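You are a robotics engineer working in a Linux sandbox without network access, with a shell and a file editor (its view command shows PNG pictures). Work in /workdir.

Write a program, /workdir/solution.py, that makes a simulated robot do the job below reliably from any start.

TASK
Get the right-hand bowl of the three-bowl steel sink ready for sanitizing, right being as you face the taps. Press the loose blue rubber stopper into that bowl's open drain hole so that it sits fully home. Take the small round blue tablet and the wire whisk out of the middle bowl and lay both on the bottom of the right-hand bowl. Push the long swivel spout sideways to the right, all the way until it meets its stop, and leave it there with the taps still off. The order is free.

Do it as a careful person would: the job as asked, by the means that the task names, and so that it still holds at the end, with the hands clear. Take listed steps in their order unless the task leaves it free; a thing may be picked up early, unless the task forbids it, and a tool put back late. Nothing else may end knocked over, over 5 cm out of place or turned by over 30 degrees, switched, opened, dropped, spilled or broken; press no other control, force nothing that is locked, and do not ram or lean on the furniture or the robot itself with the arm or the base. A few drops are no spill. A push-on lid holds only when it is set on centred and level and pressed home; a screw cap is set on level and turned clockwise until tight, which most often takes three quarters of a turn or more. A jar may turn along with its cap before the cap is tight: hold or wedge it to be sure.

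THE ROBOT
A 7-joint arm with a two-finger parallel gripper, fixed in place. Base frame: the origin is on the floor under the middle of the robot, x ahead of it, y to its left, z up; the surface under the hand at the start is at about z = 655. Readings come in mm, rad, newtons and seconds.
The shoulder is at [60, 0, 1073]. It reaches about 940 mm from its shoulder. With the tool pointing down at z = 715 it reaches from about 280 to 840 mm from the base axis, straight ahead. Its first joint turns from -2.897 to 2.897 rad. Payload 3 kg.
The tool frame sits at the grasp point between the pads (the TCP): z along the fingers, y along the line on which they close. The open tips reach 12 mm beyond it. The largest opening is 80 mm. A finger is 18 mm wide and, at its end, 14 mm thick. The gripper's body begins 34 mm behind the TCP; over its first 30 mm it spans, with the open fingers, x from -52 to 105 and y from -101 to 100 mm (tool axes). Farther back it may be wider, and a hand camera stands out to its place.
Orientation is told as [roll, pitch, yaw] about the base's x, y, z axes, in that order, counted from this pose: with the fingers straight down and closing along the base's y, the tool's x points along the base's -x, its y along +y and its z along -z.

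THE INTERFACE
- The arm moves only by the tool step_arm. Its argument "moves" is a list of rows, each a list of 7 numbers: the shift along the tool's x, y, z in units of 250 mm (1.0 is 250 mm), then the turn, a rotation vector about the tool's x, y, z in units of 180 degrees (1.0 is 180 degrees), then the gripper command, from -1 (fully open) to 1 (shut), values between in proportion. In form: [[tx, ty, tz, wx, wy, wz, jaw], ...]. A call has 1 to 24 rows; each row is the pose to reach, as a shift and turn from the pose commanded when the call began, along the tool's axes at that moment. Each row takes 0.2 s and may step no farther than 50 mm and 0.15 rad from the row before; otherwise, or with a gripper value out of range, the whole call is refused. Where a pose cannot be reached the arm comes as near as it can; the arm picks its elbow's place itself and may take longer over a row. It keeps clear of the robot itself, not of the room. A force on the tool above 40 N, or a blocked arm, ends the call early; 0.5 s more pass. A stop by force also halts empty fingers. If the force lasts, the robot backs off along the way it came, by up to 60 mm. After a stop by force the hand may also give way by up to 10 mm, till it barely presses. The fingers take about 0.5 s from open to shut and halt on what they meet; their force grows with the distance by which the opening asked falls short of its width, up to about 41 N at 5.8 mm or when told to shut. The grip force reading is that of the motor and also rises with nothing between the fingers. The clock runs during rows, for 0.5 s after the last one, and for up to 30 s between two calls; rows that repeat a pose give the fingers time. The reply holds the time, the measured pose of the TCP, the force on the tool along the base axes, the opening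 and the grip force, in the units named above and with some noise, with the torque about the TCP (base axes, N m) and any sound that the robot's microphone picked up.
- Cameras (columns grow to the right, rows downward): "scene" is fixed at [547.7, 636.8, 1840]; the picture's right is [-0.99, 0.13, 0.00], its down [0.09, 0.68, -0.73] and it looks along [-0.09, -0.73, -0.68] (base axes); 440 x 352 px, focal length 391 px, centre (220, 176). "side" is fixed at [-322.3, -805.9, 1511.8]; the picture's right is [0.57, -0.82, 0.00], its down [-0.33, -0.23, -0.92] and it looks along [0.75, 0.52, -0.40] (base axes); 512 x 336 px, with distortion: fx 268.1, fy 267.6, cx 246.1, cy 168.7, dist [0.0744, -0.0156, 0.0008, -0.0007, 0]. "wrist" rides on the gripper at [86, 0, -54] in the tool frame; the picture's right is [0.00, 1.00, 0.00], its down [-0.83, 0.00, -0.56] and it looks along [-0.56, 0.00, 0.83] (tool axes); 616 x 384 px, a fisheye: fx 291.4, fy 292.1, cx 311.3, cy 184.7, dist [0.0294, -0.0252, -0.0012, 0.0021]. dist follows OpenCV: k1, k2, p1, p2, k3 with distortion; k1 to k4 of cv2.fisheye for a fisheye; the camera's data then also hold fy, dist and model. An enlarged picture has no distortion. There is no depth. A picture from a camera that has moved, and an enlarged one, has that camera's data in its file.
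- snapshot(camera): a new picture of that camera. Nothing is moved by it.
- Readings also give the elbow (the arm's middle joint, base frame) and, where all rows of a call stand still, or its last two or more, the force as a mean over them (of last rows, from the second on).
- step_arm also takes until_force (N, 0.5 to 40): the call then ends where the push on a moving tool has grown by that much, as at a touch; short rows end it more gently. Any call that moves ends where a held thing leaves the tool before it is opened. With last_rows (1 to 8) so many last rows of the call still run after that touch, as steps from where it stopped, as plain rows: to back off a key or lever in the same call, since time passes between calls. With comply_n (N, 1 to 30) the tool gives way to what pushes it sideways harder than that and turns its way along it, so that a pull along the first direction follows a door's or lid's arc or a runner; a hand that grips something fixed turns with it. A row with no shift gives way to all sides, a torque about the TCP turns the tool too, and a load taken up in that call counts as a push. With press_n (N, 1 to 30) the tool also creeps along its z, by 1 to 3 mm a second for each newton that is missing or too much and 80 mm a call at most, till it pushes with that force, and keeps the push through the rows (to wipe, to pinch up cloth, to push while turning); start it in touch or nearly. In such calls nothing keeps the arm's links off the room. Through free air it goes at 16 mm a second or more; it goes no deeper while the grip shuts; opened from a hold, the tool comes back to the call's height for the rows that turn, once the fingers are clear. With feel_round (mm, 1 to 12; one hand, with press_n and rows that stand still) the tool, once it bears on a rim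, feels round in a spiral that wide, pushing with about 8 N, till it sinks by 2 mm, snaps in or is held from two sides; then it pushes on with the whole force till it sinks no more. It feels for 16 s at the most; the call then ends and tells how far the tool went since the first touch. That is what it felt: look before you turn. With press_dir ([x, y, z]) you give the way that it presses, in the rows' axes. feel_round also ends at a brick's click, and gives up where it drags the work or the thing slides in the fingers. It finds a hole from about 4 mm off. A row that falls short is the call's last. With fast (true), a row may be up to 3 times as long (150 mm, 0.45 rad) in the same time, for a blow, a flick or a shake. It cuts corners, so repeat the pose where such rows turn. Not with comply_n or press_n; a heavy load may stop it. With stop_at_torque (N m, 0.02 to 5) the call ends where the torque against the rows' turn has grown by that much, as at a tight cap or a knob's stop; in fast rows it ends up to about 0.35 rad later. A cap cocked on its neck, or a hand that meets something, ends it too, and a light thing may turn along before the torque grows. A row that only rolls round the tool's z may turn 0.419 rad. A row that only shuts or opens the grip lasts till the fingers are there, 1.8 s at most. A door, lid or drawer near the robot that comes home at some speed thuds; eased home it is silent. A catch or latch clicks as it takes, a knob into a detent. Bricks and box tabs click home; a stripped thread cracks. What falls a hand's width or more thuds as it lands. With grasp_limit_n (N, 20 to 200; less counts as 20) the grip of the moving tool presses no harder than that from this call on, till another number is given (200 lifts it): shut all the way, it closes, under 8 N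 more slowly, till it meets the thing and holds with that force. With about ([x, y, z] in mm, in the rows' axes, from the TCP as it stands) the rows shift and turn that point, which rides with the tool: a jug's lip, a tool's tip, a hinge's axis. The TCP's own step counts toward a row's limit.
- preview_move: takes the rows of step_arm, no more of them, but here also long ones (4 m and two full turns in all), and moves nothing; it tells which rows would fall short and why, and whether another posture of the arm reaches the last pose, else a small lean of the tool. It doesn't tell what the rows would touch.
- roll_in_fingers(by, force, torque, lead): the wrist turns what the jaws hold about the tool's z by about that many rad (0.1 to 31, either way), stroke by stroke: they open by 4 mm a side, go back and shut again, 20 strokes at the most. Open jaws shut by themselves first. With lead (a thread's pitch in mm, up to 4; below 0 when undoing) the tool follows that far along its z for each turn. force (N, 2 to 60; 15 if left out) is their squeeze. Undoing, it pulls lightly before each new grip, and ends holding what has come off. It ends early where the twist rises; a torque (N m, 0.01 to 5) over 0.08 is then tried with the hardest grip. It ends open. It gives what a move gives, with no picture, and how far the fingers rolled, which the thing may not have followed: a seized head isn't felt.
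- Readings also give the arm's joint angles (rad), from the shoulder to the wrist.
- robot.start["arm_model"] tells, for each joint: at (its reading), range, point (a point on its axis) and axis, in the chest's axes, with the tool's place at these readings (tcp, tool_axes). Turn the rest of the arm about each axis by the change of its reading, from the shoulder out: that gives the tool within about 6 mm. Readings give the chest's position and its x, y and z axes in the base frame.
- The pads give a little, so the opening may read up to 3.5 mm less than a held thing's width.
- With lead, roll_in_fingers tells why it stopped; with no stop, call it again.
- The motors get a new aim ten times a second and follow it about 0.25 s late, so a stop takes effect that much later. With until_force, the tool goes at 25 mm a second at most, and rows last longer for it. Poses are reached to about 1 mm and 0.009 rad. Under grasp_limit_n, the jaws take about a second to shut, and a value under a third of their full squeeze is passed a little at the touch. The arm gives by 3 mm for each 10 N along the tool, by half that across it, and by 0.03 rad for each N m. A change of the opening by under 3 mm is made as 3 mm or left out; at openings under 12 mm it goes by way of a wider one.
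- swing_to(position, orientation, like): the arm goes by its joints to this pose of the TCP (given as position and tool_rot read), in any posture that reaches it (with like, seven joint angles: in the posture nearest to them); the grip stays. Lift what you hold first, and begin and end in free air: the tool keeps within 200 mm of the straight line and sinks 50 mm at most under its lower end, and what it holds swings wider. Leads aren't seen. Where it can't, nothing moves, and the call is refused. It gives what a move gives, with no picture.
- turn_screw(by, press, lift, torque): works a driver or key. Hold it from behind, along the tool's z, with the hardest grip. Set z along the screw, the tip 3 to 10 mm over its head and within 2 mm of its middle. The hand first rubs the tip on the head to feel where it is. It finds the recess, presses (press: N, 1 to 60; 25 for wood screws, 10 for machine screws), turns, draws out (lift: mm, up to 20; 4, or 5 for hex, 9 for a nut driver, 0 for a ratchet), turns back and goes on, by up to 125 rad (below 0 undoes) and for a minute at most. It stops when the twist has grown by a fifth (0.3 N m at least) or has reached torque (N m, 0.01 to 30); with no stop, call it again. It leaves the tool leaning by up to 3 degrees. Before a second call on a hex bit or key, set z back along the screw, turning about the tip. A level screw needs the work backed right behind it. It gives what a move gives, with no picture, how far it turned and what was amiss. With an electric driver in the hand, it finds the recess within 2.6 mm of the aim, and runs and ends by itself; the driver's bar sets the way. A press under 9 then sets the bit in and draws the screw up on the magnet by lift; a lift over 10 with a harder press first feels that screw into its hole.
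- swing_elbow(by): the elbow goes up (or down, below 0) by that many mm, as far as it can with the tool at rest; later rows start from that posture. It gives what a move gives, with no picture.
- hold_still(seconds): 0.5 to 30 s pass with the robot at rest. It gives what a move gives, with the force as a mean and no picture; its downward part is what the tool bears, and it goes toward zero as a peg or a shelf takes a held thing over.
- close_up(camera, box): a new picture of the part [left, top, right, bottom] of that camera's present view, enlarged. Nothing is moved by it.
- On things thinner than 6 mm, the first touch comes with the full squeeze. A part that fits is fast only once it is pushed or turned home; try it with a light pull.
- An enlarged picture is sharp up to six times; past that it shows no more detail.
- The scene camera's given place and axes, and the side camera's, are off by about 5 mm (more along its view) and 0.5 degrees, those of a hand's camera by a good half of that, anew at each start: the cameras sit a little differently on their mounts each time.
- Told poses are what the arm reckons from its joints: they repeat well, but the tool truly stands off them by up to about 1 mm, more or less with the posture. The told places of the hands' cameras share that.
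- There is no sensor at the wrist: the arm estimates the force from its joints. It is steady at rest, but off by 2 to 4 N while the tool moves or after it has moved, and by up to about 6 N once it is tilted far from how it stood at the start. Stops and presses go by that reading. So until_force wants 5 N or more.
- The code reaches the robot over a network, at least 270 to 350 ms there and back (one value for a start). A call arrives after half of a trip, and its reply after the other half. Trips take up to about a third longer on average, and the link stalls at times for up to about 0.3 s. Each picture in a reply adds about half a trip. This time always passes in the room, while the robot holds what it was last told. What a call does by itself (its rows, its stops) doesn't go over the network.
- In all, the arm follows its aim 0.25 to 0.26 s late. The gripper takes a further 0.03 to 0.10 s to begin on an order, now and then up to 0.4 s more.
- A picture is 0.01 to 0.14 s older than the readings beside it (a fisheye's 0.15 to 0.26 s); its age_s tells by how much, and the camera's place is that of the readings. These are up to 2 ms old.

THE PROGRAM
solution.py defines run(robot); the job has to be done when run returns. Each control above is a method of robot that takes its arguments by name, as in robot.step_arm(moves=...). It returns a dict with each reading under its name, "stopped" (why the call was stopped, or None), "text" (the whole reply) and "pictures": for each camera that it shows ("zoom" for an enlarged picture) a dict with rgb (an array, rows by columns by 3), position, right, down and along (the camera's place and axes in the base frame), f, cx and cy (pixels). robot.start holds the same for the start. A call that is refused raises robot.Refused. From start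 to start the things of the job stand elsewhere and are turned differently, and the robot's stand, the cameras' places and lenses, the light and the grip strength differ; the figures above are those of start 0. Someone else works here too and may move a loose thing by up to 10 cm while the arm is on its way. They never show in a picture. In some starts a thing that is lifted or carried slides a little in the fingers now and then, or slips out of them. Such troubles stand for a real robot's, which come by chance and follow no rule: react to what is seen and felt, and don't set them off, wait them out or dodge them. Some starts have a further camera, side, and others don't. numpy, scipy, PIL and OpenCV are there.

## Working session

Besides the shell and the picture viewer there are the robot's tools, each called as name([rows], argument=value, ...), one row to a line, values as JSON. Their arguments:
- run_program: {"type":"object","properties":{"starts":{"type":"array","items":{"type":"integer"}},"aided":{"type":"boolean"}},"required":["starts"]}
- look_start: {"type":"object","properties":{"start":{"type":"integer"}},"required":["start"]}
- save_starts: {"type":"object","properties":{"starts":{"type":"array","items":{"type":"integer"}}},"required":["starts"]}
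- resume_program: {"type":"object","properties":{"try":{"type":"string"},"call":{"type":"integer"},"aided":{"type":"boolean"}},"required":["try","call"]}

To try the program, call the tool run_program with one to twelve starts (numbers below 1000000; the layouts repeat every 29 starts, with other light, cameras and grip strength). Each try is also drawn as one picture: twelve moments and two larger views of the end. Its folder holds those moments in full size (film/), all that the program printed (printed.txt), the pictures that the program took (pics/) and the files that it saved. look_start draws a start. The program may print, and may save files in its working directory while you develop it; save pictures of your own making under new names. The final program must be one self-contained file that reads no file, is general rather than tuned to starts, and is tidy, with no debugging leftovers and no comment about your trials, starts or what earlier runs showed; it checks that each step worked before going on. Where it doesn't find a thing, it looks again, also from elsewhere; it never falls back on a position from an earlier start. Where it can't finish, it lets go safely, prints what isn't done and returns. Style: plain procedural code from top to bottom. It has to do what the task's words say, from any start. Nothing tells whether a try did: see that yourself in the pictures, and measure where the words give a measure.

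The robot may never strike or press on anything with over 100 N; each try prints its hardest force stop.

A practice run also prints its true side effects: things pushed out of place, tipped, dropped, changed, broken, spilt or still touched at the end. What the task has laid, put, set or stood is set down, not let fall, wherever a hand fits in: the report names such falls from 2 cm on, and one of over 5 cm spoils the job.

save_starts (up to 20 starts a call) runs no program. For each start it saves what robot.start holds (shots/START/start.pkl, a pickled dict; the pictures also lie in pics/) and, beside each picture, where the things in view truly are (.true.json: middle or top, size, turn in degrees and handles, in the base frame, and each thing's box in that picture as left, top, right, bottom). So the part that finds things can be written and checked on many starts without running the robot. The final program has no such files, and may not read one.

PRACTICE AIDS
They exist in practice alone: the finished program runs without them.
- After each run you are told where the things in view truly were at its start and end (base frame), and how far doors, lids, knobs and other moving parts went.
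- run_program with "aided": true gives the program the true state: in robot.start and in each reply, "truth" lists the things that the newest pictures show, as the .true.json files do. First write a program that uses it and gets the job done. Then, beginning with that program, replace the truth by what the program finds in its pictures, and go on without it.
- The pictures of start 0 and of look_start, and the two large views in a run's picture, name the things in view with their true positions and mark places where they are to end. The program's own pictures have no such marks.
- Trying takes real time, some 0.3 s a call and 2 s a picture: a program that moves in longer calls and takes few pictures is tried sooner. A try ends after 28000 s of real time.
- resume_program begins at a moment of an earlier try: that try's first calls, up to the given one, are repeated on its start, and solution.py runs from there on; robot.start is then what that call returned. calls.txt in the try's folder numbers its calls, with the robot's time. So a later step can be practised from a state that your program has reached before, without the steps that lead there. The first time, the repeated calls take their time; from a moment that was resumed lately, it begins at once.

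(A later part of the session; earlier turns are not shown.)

run_program(starts=[116,117,118,119,120,121,122,123,124,125,126,127])

```text
start 116: the program ran to its end; ended at 355 s after 132 calls; force stops 0; side effects: none; picture: runs/021_start116/film.png
truly, at the start (base frame, mm): sink stopper middle [630.0, -342.0, 681.0], turned -168.0 degrees; sanitize sink drain top [556.0, -462.0, 639.0], turned -90.0 degrees; sanitizer tablet middle [441.0, -86.0, 660.0], turned -74.0 degrees; sanitize sink top [556.0, -462.0, 655.0], turned -90.0 degrees; whisk middle [709.0, 3.0, 682.0], turned 89.0 degrees; sink spout middle [672.0, 112.0, 1142.0], turned to -45.0 degrees (shut -52.0, open 52.0)
truly, at the end (base frame, mm): sink stopper middle [556.0, -462.0, 665.0], turned -168.0 degrees; sanitize sink drain top [556.0, -462.0, 639.0], turned -90.0 degrees; sanitizer tablet middle [482.0, -544.0, 660.0], turned -30.0 degrees; sanitize sink top [556.0, -462.0, 655.0], turned -90.0 degrees; whisk middle [602.0, -537.0, 682.0], turned -134.0 degrees; sink spout middle [679.0, -143.0, 1142.0], turned to 52.0 degrees (shut -52.0, open 52.0); presoak button middle [691.0, -738.0, 1218.0], slid to -0.0 (shut 0.0, open 4.0)
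truly, parts that move: sink spout turns from -52 (shut) to 52 (open) degrees: -45 at the start, -45 to 52 on the way, 52 at the end; hot tap turns from 0 (shut) to 90 (open) degrees: 0 at the start, 0 to 0 on the way, 0 at the end; cold tap turns from 0 (shut) to 90 (open) degrees: 0 at the start, 0 to 0 on the way, 0 at the end; presoak button slides from 0 (shut) to 4 (open) mm: -0 at the start, -0 to -0 on the way, -0 at the end; pot soap knob turns from 0 (shut) to 90 (open) degrees: 0 at the start, 0 to 0 on the way, 0 at the end
All done.

start 117: the program ran to its end; ended at 326 s after 127 calls; force stops 0; side effects: none; picture: runs/021_start117/film.png
truly, at the start (base frame, mm): sink stopper middle [684.0, -480.0, 681.0], turned -176.0 degrees; sanitize sink drain top [506.0, -512.0, 639.0], turned -90.0 degrees; sanitizer tablet middle [493.0, -189.0, 660.0], turned 113.0 degrees; sanitize sink top [506.0, -512.0, 655.0], turned -90.0 degrees; whisk middle [638.0, -9.0, 682.0], turned 80.0 degrees; sink spout middle [622.0, 62.0, 1142.0], turned to -45.0 degrees (shut -52.0, open 52.0)
truly, at the end (base frame, mm): sink stopper middle [506.0, -513.0, 665.0], turned -176.0 degrees; sanitize sink drain top [506.0, -512.0, 639.0], turned -90.0 degrees; sanitizer tablet middle [409.0, -566.0, 660.0], turned 159.0 degrees; sanitize sink top [506.0, -512.0, 655.0], turned -90.0 degrees; whisk middle [586.0, -564.0, 682.0], turned -125.0 degrees; sink spout middle [629.0, -193.0, 1142.0], turned to 52.0 degrees (shut -52.0, open 52.0); cold tap middle [738.0, -183.0, 1057.0], turned to 0.0 degrees (shut 0.0, open 90.0)
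truly, parts that move: sink spout turns from -52 (shut) to 52 (open) degrees: -45 at the start, -45 to 52 on the way, 52 at the end; cold tap turns from 0 (shut) to 90 (open) degrees: 0 at the start, 0 to 0 on the way, 0 at the end; hot tap turns from 0 (shut) to 90 (open) degrees: 0 at the start, 0 to 0 on the way, 0 at the end; presoak button slides from 0 (shut) to 4 (open) mm: -0 at the start, -0 to -0 on the way, -0 at the end
Setback: the fingers missed the tablet (opening 0 mm)
All done.

start 118: the program ran to its end; ended at 303 s after 117 calls; force stops 0; side effects: none; picture: runs/021_start118/film.png
truly, at the start (base frame, mm): sink stopper middle [481.0, -560.0, 681.0], turned -51.0 degrees; sanitize sink drain top [606.0, -412.0, 639.0], turned -90.0 degrees; sanitizer tablet middle [572.0, -75.0, 660.0], turned 63.0 degrees; sanitize sink top [606.0, -412.0, 655.0], turned -90.0 degrees; whisk middle [703.0, 159.0, 682.0], turned -2.0 degrees; sink spout middle [722.0, 161.0, 1142.0], turned to -45.0 degrees (shut -52.0, open 52.0)
truly, at the end (base frame, mm): sink stopper middle [608.0, -414.0, 665.0], turned 59.0 degrees; sanitize sink drain top [606.0, -412.0, 639.0], turned -90.0 degrees; sanitizer tablet middle [551.0, -507.0, 660.0], turned 40.0 degrees; sanitize sink top [606.0, -412.0, 655.0], turned -90.0 degrees; whisk middle [515.0, -374.0, 682.0], turned 53.0 degrees; sink spout middle [729.0, -93.0, 1142.0], turned to 52.0 degrees (shut -52.0, open 52.0)
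truly, parts that move: sink spout turns from -52 (shut) to 52 (open) degrees: -45 at the start, -45 to 52 on the way, 52 at the end; cold tap turns from 0 (shut) to 90 (open) degrees: 0 at the start, 0 to 0 on the way, 0 at the end; hot tap turns from 0 (shut) to 90 (open) degrees: 0 at the start, 0 to 0 on the way, 0 at the end; pot soap knob turns from 0 (shut) to 90 (open) degrees: 0 at the start, 0 to 0 on the way, 0 at the end; presoak button slides from 0 (shut) to 4 (open) mm: -0 at the start, -0 to -0 on the way, -0 at the end
All done.

start 119: the program ran to its end; ended at 405 s after 153 calls; force stops 1, the hardest at 40 N; side effects: none; picture: runs/021_start119/film.png
truly, at the start (base frame, mm): sink stopper middle [431.0, -543.0, 681.0], turned -119.0 degrees; sanitize sink drain top [556.0, -412.0, 639.0], turned -90.0 degrees; sanitizer tablet middle [456.0, -7.0, 660.0], turned 127.0 degrees; sanitize sink top [556.0, -412.0, 655.0], turned -90.0 degrees; whisk middle [644.0, 184.0, 682.0], turned -165.0 degrees; sink spout middle [672.0, 162.0, 1142.0], turned to -45.0 degrees (shut -52.0, open 52.0)
truly, at the end (base frame, mm): sink stopper middle [558.0, -412.0, 665.0], turned -126.0 degrees; sanitize sink drain top [556.0, -412.0, 639.0], turned -90.0 degrees; sanitizer tablet middle [476.0, -484.0, 660.0], turned -39.0 degrees; sanitize sink top [556.0, -412.0, 655.0], turned -90.0 degrees; whisk middle [644.0, -377.0, 682.0], turned 109.0 degrees; sink spout middle [679.0, -93.0, 1142.0], turned to 52.0 degrees (shut -52.0, open 52.0); cold tap middle [788.0, -83.0, 1057.0], turned to 0.0 degrees (shut 0.0, open 90.0)
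truly, parts that move: sink spout turns from -52 (shut) to 52 (open) degrees: -45 at the start, -45 to 52 on the way, 52 at the end; cold tap turns from 0 (shut) to 90 (open) degrees: 0 at the start, 0 to 0 on the way, 0 at the end; hot tap turns from 0 (shut) to 90 (open) degrees: 0 at the start, 0 to 0 on the way, 0 at the end; presoak button slides from 0 (shut) to 4 (open) mm: -0 at the start, -0 to -0 on the way, -0 at the end; pot soap knob turns from 0 (shut) to 90 (open) degrees: 0 at the start, 0 to 0 on the way, 0 at the end
Setback: the plug has moved
Setback: stopped on the way up (stopped in row 5: the held thing left the tool; the commanded pose is now the measured one)
All done.

start 120: the program ran to its end; ended at 307 s after 123 calls; force stops 0; side effects: none; picture: runs/021_start120/film.png
truly, at the start (base frame, mm): sink stopper middle [739.0, -501.0, 681.0], turned 170.0 degrees; sanitize sink drain top [556.0, -462.0, 639.0], turned -90.0 degrees; sanitizer tablet middle [456.0, 1.0, 660.0], turned 105.0 degrees; sanitize sink top [556.0, -462.0, 655.0], turned -90.0 degrees; whisk middle [634.0, 74.0, 682.0], turned -90.0 degrees; sink spout middle [672.0, 111.0, 1142.0], turned to -45.0 degrees (shut -52.0, open 52.0)
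truly, at the end (base frame, mm): sink stopper middle [556.0, -462.0, 665.0], turned 171.0 degrees; sanitize sink drain top [556.0, -462.0, 639.0], turned -90.0 degrees; sanitizer tablet middle [468.0, -525.0, 660.0], turned 153.0 degrees; sanitize sink top [556.0, -462.0, 655.0], turned -90.0 degrees; whisk middle [631.0, -411.0, 682.0], turned 129.0 degrees; sink spout middle [679.0, -143.0, 1142.0], turned to 52.0 degrees (shut -52.0, open 52.0); presoak button middle [691.0, -738.0, 1218.0], slid to -0.0 (shut 0.0, open 4.0)
truly, parts that move: sink spout turns from -52 (shut) to 52 (open) degrees: -45 at the start, -45 to 52 on the way, 52 at the end; cold tap turns from 0 (shut) to 90 (open) degrees: 0 at the start, 0 to 0 on the way, 0 at the end; hot tap turns from 0 (shut) to 90 (open) degrees: 0 at the start, 0 to 0 on the way, 0 at the end; presoak button slides from 0 (shut) to 4 (open) mm: -0 at the start, -0 to -0 on the way, -0 at the end; pot soap knob turns from 0 (shut) to 90 (open) degrees: 0 at the start, 0 to 0 on the way, 0 at the end
Setback: the tablet has moved
All done.

start 121: the program ran to its end; ended at 323 s after 128 calls; force stops 0; side effects: none; picture: runs/021_start121/film.png
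truly, at the start (base frame, mm): sink stopper middle [684.0, -73.0, 681.0], turned 142.0 degrees; sanitize sink drain top [720.0, 67.0, 639.0], turned -45.0 degrees; sanitizer tablet middle [326.0, 245.0, 660.0], turned -41.0 degrees; sanitize sink top [720.0, 67.0, 655.0], turned -45.0 degrees; whisk middle [395.0, 501.0, 682.0], turned -45.0 degrees; sink spout middle [396.0, 554.0, 1142.0], turned to -45.0 degrees (shut -52.0, open 52.0)
truly, at the end (base frame, mm): sink stopper middle [721.0, 68.0, 665.0], turned 144.0 degrees; sanitize sink drain top [720.0, 67.0, 639.0], turned -45.0 degrees; sanitizer tablet middle [835.0, 78.0, 660.0], turned 63.0 degrees; sanitize sink top [720.0, 67.0, 655.0], turned -45.0 degrees; whisk middle [694.0, -21.0, 682.0], turned 156.0 degrees; sink spout middle [581.0, 379.0, 1142.0], turned to 52.0 degrees (shut -52.0, open 52.0)
truly, parts that move: sink spout turns from -52 (shut) to 52 (open) degrees: -45 at the start, -45 to 52 on the way, 52 at the end; cold tap turns from 0 (shut) to 90 (open) degrees: 0 at the start, 0 to 0 on the way, 0 at the end; hot tap turns from 0 (shut) to 90 (open) degrees: 0 at the start, 0 to 0 on the way, 0 at the end; presoak button slides from 0 (shut) to 4 (open) mm: -0 at the start, -0 to -0 on the way, -0 at the end; pot soap knob turns from 0 (shut) to 90 (open) degrees: 0 at the start, 0 to 0 on the way, 0 at the end
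Setback: the fingers missed the plug (opening 0 mm)
All done.

start 122: the program ran to its end; ended at 331 s after 129 calls; force stops 0; side effects: none; picture: runs/021_start122/film.png
truly, at the start (base frame, mm): sink stopper middle [614.0, 218.0, 681.0], turned 134.0 degrees; sanitize sink drain top [720.0, 137.0, 639.0], turned -45.0 degrees; sanitizer tablet middle [285.0, 299.0, 660.0], turned 175.0 degrees; sanitize sink top [720.0, 137.0, 655.0], turned -45.0 degrees; whisk middle [322.0, 573.0, 682.0], turned -127.0 degrees; sink spout middle [396.0, 625.0, 1142.0], turned to -45.0 degrees (shut -52.0, open 52.0)
truly, at the end (base frame, mm): sink stopper middle [721.0, 137.0, 665.0], turned 133.0 degrees; sanitize sink drain top [720.0, 137.0, 639.0], turned -45.0 degrees; sanitizer tablet middle [701.0, 247.0, 660.0], turned 105.0 degrees; sanitize sink top [720.0, 137.0, 655.0], turned -45.0 degrees; whisk middle [685.0, 48.0, 682.0], turned 157.0 degrees; sink spout middle [581.0, 450.0, 1142.0], turned to 52.0 degrees (shut -52.0, open 52.0)
truly, parts that move: sink spout turns from -52 (shut) to 52 (open) degrees: -45 at the start, -45 to 52 on the way, 52 at the end; cold tap turns from 0 (shut) to 90 (open) degrees: 0 at the start, 0 to 0 on the way, 0 at the end; hot tap turns from 0 (shut) to 90 (open) degrees: 0 at the start, 0 to 0 on the way, 0 at the end; presoak button slides from 0 (shut) to 4 (open) mm: -0 at the start, -0 to -0 on the way, -0 at the end; pot soap knob turns from 0 (shut) to 90 (open) degrees: 0 at the start, 0 to 0 on the way, 0 at the end
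All done.

start 123: the program ran to its end; ended at 310 s after 117 calls; force stops 0; side effects: none; picture: runs/021_start123/film.png
truly, at the start (base frame, mm): sink stopper middle [149.0, -774.0, 681.0], turned 19.0 degrees; sanitize sink drain top [-4.0, -720.0, 639.0], turned -135.0 degrees; sanitizer tablet middle [156.0, -489.0, 660.0], turned -145.0 degrees; sanitize sink top [-4.0, -720.0, 655.0], turned -135.0 degrees; whisk middle [425.0, -491.0, 682.0], turned 30.0 degrees; sink spout middle [483.0, -396.0, 1142.0], turned to -45.0 degrees (shut -52.0, open 52.0)
truly, at the end (base frame, mm): sink stopper middle [-4.0, -721.0, 665.0], turned 18.0 degrees; sanitize sink drain top [-4.0, -720.0, 639.0], turned -135.0 degrees; sanitizer tablet middle [-81.0, -637.0, 660.0], turned 78.0 degrees; sanitize sink top [-4.0, -720.0, 655.0], turned -135.0 degrees; whisk middle [-62.0, -784.0, 682.0], turned -41.0 degrees; sink spout middle [309.0, -581.0, 1142.0], turned to 52.0 degrees (shut -52.0, open 52.0); cold tap middle [393.0, -651.0, 1057.0], turned to 0.0 degrees (shut 0.0, open 90.0)
truly, parts that move: sink spout turns from -52 (shut) to 52 (open) degrees: -45 at the start, -45 to 52 on the way, 52 at the end; cold tap turns from 0 (shut) to 90 (open) degrees: 0 at the start, 0 to 0 on the way, 0 at the end; hot tap turns from 0 (shut) to 90 (open) degrees: 0 at the start, 0 to 0 on the way, 0 at the end; pot soap knob turns from 0 (shut) to 90 (open) degrees: 0 at the start, 0 to 0 on the way, 0 at the end
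All done.

start 124: the program ran to its end; ended at 299 s after 114 calls; force stops 0; side effects: none; picture: runs/021_start124/film.png
truly, at the start (base frame, mm): sink stopper middle [224.0, -716.0, 681.0], turned 98.0 degrees; sanitize sink drain top [31.0, -684.0, 639.0], turned -135.0 degrees; sanitizer tablet middle [259.0, -370.0, 660.0], turned 57.0 degrees; sanitize sink top [31.0, -684.0, 655.0], turned -135.0 degrees; whisk middle [487.0, -436.0, 682.0], turned 37.0 degrees; sink spout middle [519.0, -361.0, 1142.0], turned to -45.0 degrees (shut -52.0, open 52.0); pot soap knob middle [828.0, -226.0, 1375.0], turned to 0.0 degrees (shut 0.0, open 90.0)
truly, at the end (base frame, mm): sink stopper middle [30.0, -685.0, 665.0], turned 99.0 degrees; sanitize sink drain top [31.0, -684.0, 639.0], turned -135.0 degrees; sanitizer tablet middle [-76.0, -674.0, 660.0], turned -126.0 degrees; sanitize sink top [31.0, -684.0, 655.0], turned -135.0 degrees; whisk middle [129.0, -690.0, 682.0], turned 103.0 degrees; sink spout middle [344.0, -546.0, 1142.0], turned to 52.0 degrees (shut -52.0, open 52.0)
truly, parts that move: sink spout turns from -52 (shut) to 52 (open) degrees: -45 at the start, -45 to 52 on the way, 52 at the end; pot soap knob turns from 0 (shut) to 90 (open) degrees: 0 at the start, 0 to 0 on the way, 0 at the end; cold tap turns from 0 (shut) to 90 (open) degrees: 0 at the start, 0 to 0 on the way, 0 at the end; hot tap turns from 0 (shut) to 90 (open) degrees: 0 at the start, 0 to 0 on the way, 0 at the end
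All done.

start 125: the program ran to its end; ended at 299 s after 114 calls; force stops 0; side effects: none; picture: runs/021_start125/film.png
truly, at the start (base frame, mm): sink stopper middle [108.0, -826.0, 681.0], turned -95.0 degrees; sanitize sink drain top [31.0, -684.0, 639.0], turned -135.0 degrees; sanitizer tablet middle [263.0, -277.0, 660.0], turned -154.0 degrees; sanitize sink top [31.0, -684.0, 655.0], turned -135.0 degrees; whisk middle [467.0, -430.0, 682.0], turned -132.0 degrees; sink spout middle [519.0, -361.0, 1142.0], turned to -45.0 degrees (shut -52.0, open 52.0); pot soap knob middle [828.0, -226.0, 1375.0], turned to 0.0 degrees (shut 0.0, open 90.0)
truly, at the end (base frame, mm): sink stopper middle [32.0, -685.0, 665.0], turned -81.0 degrees; sanitize sink drain top [31.0, -684.0, 639.0], turned -135.0 degrees; sanitizer tablet middle [-79.0, -702.0, 660.0], turned 134.0 degrees; sanitize sink top [31.0, -684.0, 655.0], turned -135.0 degrees; whisk middle [-14.0, -601.0, 682.0], turned 27.0 degrees; sink spout middle [344.0, -546.0, 1142.0], turned to 52.0 degrees (shut -52.0, open 52.0); presoak button middle [-68.0, -975.0, 1218.0], slid to -0.0 (shut 0.0, open 4.0)
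truly, parts that move: sink spout turns from -52 (shut) to 52 (open) degrees: -45 at the start, -45 to 52 on the way, 52 at the end; pot soap knob turns from 0 (shut) to 90 (open) degrees: 0 at the start, 0 to 0 on the way, 0 at the end; cold tap turns from 0 (shut) to 90 (open) degrees: 0 at the start, 0 to 0 on the way, 0 at the end; hot tap turns from 0 (shut) to 90 (open) degrees: 0 at the start, 0 to 0 on the way, 0 at the end; presoak button slides from 0 (shut) to 4 (open) mm: -0 at the start, -0 to -0 on the way, -0 at the end
All done.

start 126: the program ran to its end; ended at 335 s after 127 calls; force stops 0; side effects: none; picture: runs/021_start126/film.png
truly, at the start (base frame, mm): sink stopper middle [743.0, 75.0, 681.0], turned 30.0 degrees; sanitize sink drain top [790.0, 137.0, 639.0], turned -45.0 degrees; sanitizer tablet middle [632.0, 379.0, 660.0], turned 20.0 degrees; sanitize sink top [790.0, 137.0, 655.0], turned -45.0 degrees; whisk middle [446.0, 620.0, 682.0], turned -137.0 degrees; sink spout middle [467.0, 625.0, 1142.0], turned to -45.0 degrees (shut -52.0, open 52.0)
truly, at the end (base frame, mm): sink stopper middle [791.0, 137.0, 665.0], turned 19.0 degrees; sanitize sink drain top [790.0, 137.0, 639.0], turned -45.0 degrees; sanitizer tablet middle [714.0, 55.0, 660.0], turned -105.0 degrees; sanitize sink top [790.0, 137.0, 655.0], turned -45.0 degrees; whisk middle [828.0, 43.0, 682.0], turned 29.0 degrees; sink spout middle [652.0, 450.0, 1142.0], turned to 52.0 degrees (shut -52.0, open 52.0); cold tap middle [722.0, 534.0, 1057.0], turned to 0.0 degrees (shut 0.0, open 90.0)
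truly, parts that move: sink spout turns from -52 (shut) to 52 (open) degrees: -45 at the start, -45 to 52 on the way, 52 at the end; cold tap turns from 0 (shut) to 90 (open) degrees: 0 at the start, 0 to 0 on the way, 0 at the end; hot tap turns from 0 (shut) to 90 (open) degrees: 0 at the start, 0 to 0 on the way, 0 at the end; presoak button slides from 0 (shut) to 4 (open) mm: -0 at the start, -0 to -0 on the way, -0 at the end; pot soap knob turns from 0 (shut) to 90 (open) degrees: 0 at the start, 0 to 0 on the way, 0 at the end
All done.

start 127: the program ran to its end; ended at 436 s after 155 calls; force stops 0; side effects: none; picture: runs/021_start127/film.png
truly, at the start (base frame, mm): sink stopper middle [772.0, -450.0, 681.0], turned 138.0 degrees; sanitize sink drain top [606.0, -412.0, 639.0], turned -90.0 degrees; sanitizer tablet middle [698.0, -68.0, 660.0], turned 4.0 degrees; sanitize sink top [606.0, -412.0, 655.0], turned -90.0 degrees; whisk middle [799.0, 20.0, 682.0], turned -108.0 degrees; sink spout middle [722.0, 161.0, 1142.0], turned to -45.0 degrees (shut -52.0, open 52.0)
truly, at the end (base frame, mm): sink stopper middle [605.0, -412.0, 665.0], turned 155.0 degrees; sanitize sink drain top [606.0, -412.0, 639.0], turned -90.0 degrees; sanitizer tablet middle [687.0, -339.0, 660.0], turned 123.0 degrees; sanitize sink top [606.0, -412.0, 655.0], turned -90.0 degrees; whisk middle [518.0, -404.0, 681.0], turned 91.0 degrees; sink spout middle [729.0, -93.0, 1142.0], turned to 52.0 degrees (shut -52.0, open 52.0); presoak button middle [741.0, -688.0, 1218.0], slid to -0.0 (shut 0.0, open 4.0)
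truly, parts that move: sink spout turns from -52 (shut) to 52 (open) degrees: -45 at the start, -45 to 52 on the way, 52 at the end; cold tap turns from 0 (shut) to 90 (open) degrees: 0 at the start, 0 to 0 on the way, 0 at the end; hot tap turns from 0 (shut) to 90 (open) degrees: 0 at the start, 0 to 0 on the way, 0 at the end; presoak button slides from 0 (shut) to 4 (open) mm: -0 at the start, -0 to -0 on the way, -0 at the end; pot soap knob turns from 0 (shut) to 90 (open) degrees: 0 at the start, 0 to 0 on the way, 0 at the end
Setback: met something on the way down
Setback: stopped on the way up (stopped in row 7: the held thing left the tool; the commanded pose is now the measured one)
All done.
```

```bash
cd /workdir && wc -l solution.py && md5sum solution.py && ls runs | tail -14 && cat runs/021_start119/printed.txt && grep -n -i -E "stop|force|left" runs/021_start119/calls.txt | head -40
```

```text
1258 solution.py
3458660d3bbc584ede09952e05d54a8f  solution.py
020_start79
020_start80
021_start116
021_start117
021_start118
021_start119
021_start120
021_start121
021_start122
021_start123
021_start124
021_start125
021_start126
021_start127
Setback: the plug has moved
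Setback: stopped on the way up (stopped in row 5: the held thing left the tool; the commanded pose is now the measured one)
All done.
```

```bash
cd /workdir && ls runs/021_start119 runs/021_start127 && cat runs/021_start127/printed.txt && head -20 runs/021_start119/calls.txt
```

```text
runs/021_start119:
calls.txt
film
film.png
pics
printed.txt
solution.py

runs/021_start127:
calls.txt
film
film.png
pics
printed.txt
solution.py
Setback: met something on the way down
Setback: stopped on the way up (stopped in row 7: the held thing left the tool; the commanded pose is now the measured one)
All done.
1 5.3 s swing_to
2 6.8 s swing_to
3 8.3 s step_arm
4 8.7 s close_up
5 9.3 s snapshot
6 12.0 s swing_to
7 14.2 s swing_to
8 15.7 s step_arm
9 16.0 s close_up
10 16.6 s close_up
11 21.1 s swing_to
12 24.1 s swing_to
13 27.2 s swing_to
14 30.1 s step_arm
15 30.5 s close_up
16 32.9 s step_arm
17 35.4 s step_arm
18 39.8 s swing_to
19 42.9 s swing_to
20 45.8 s step_arm
```

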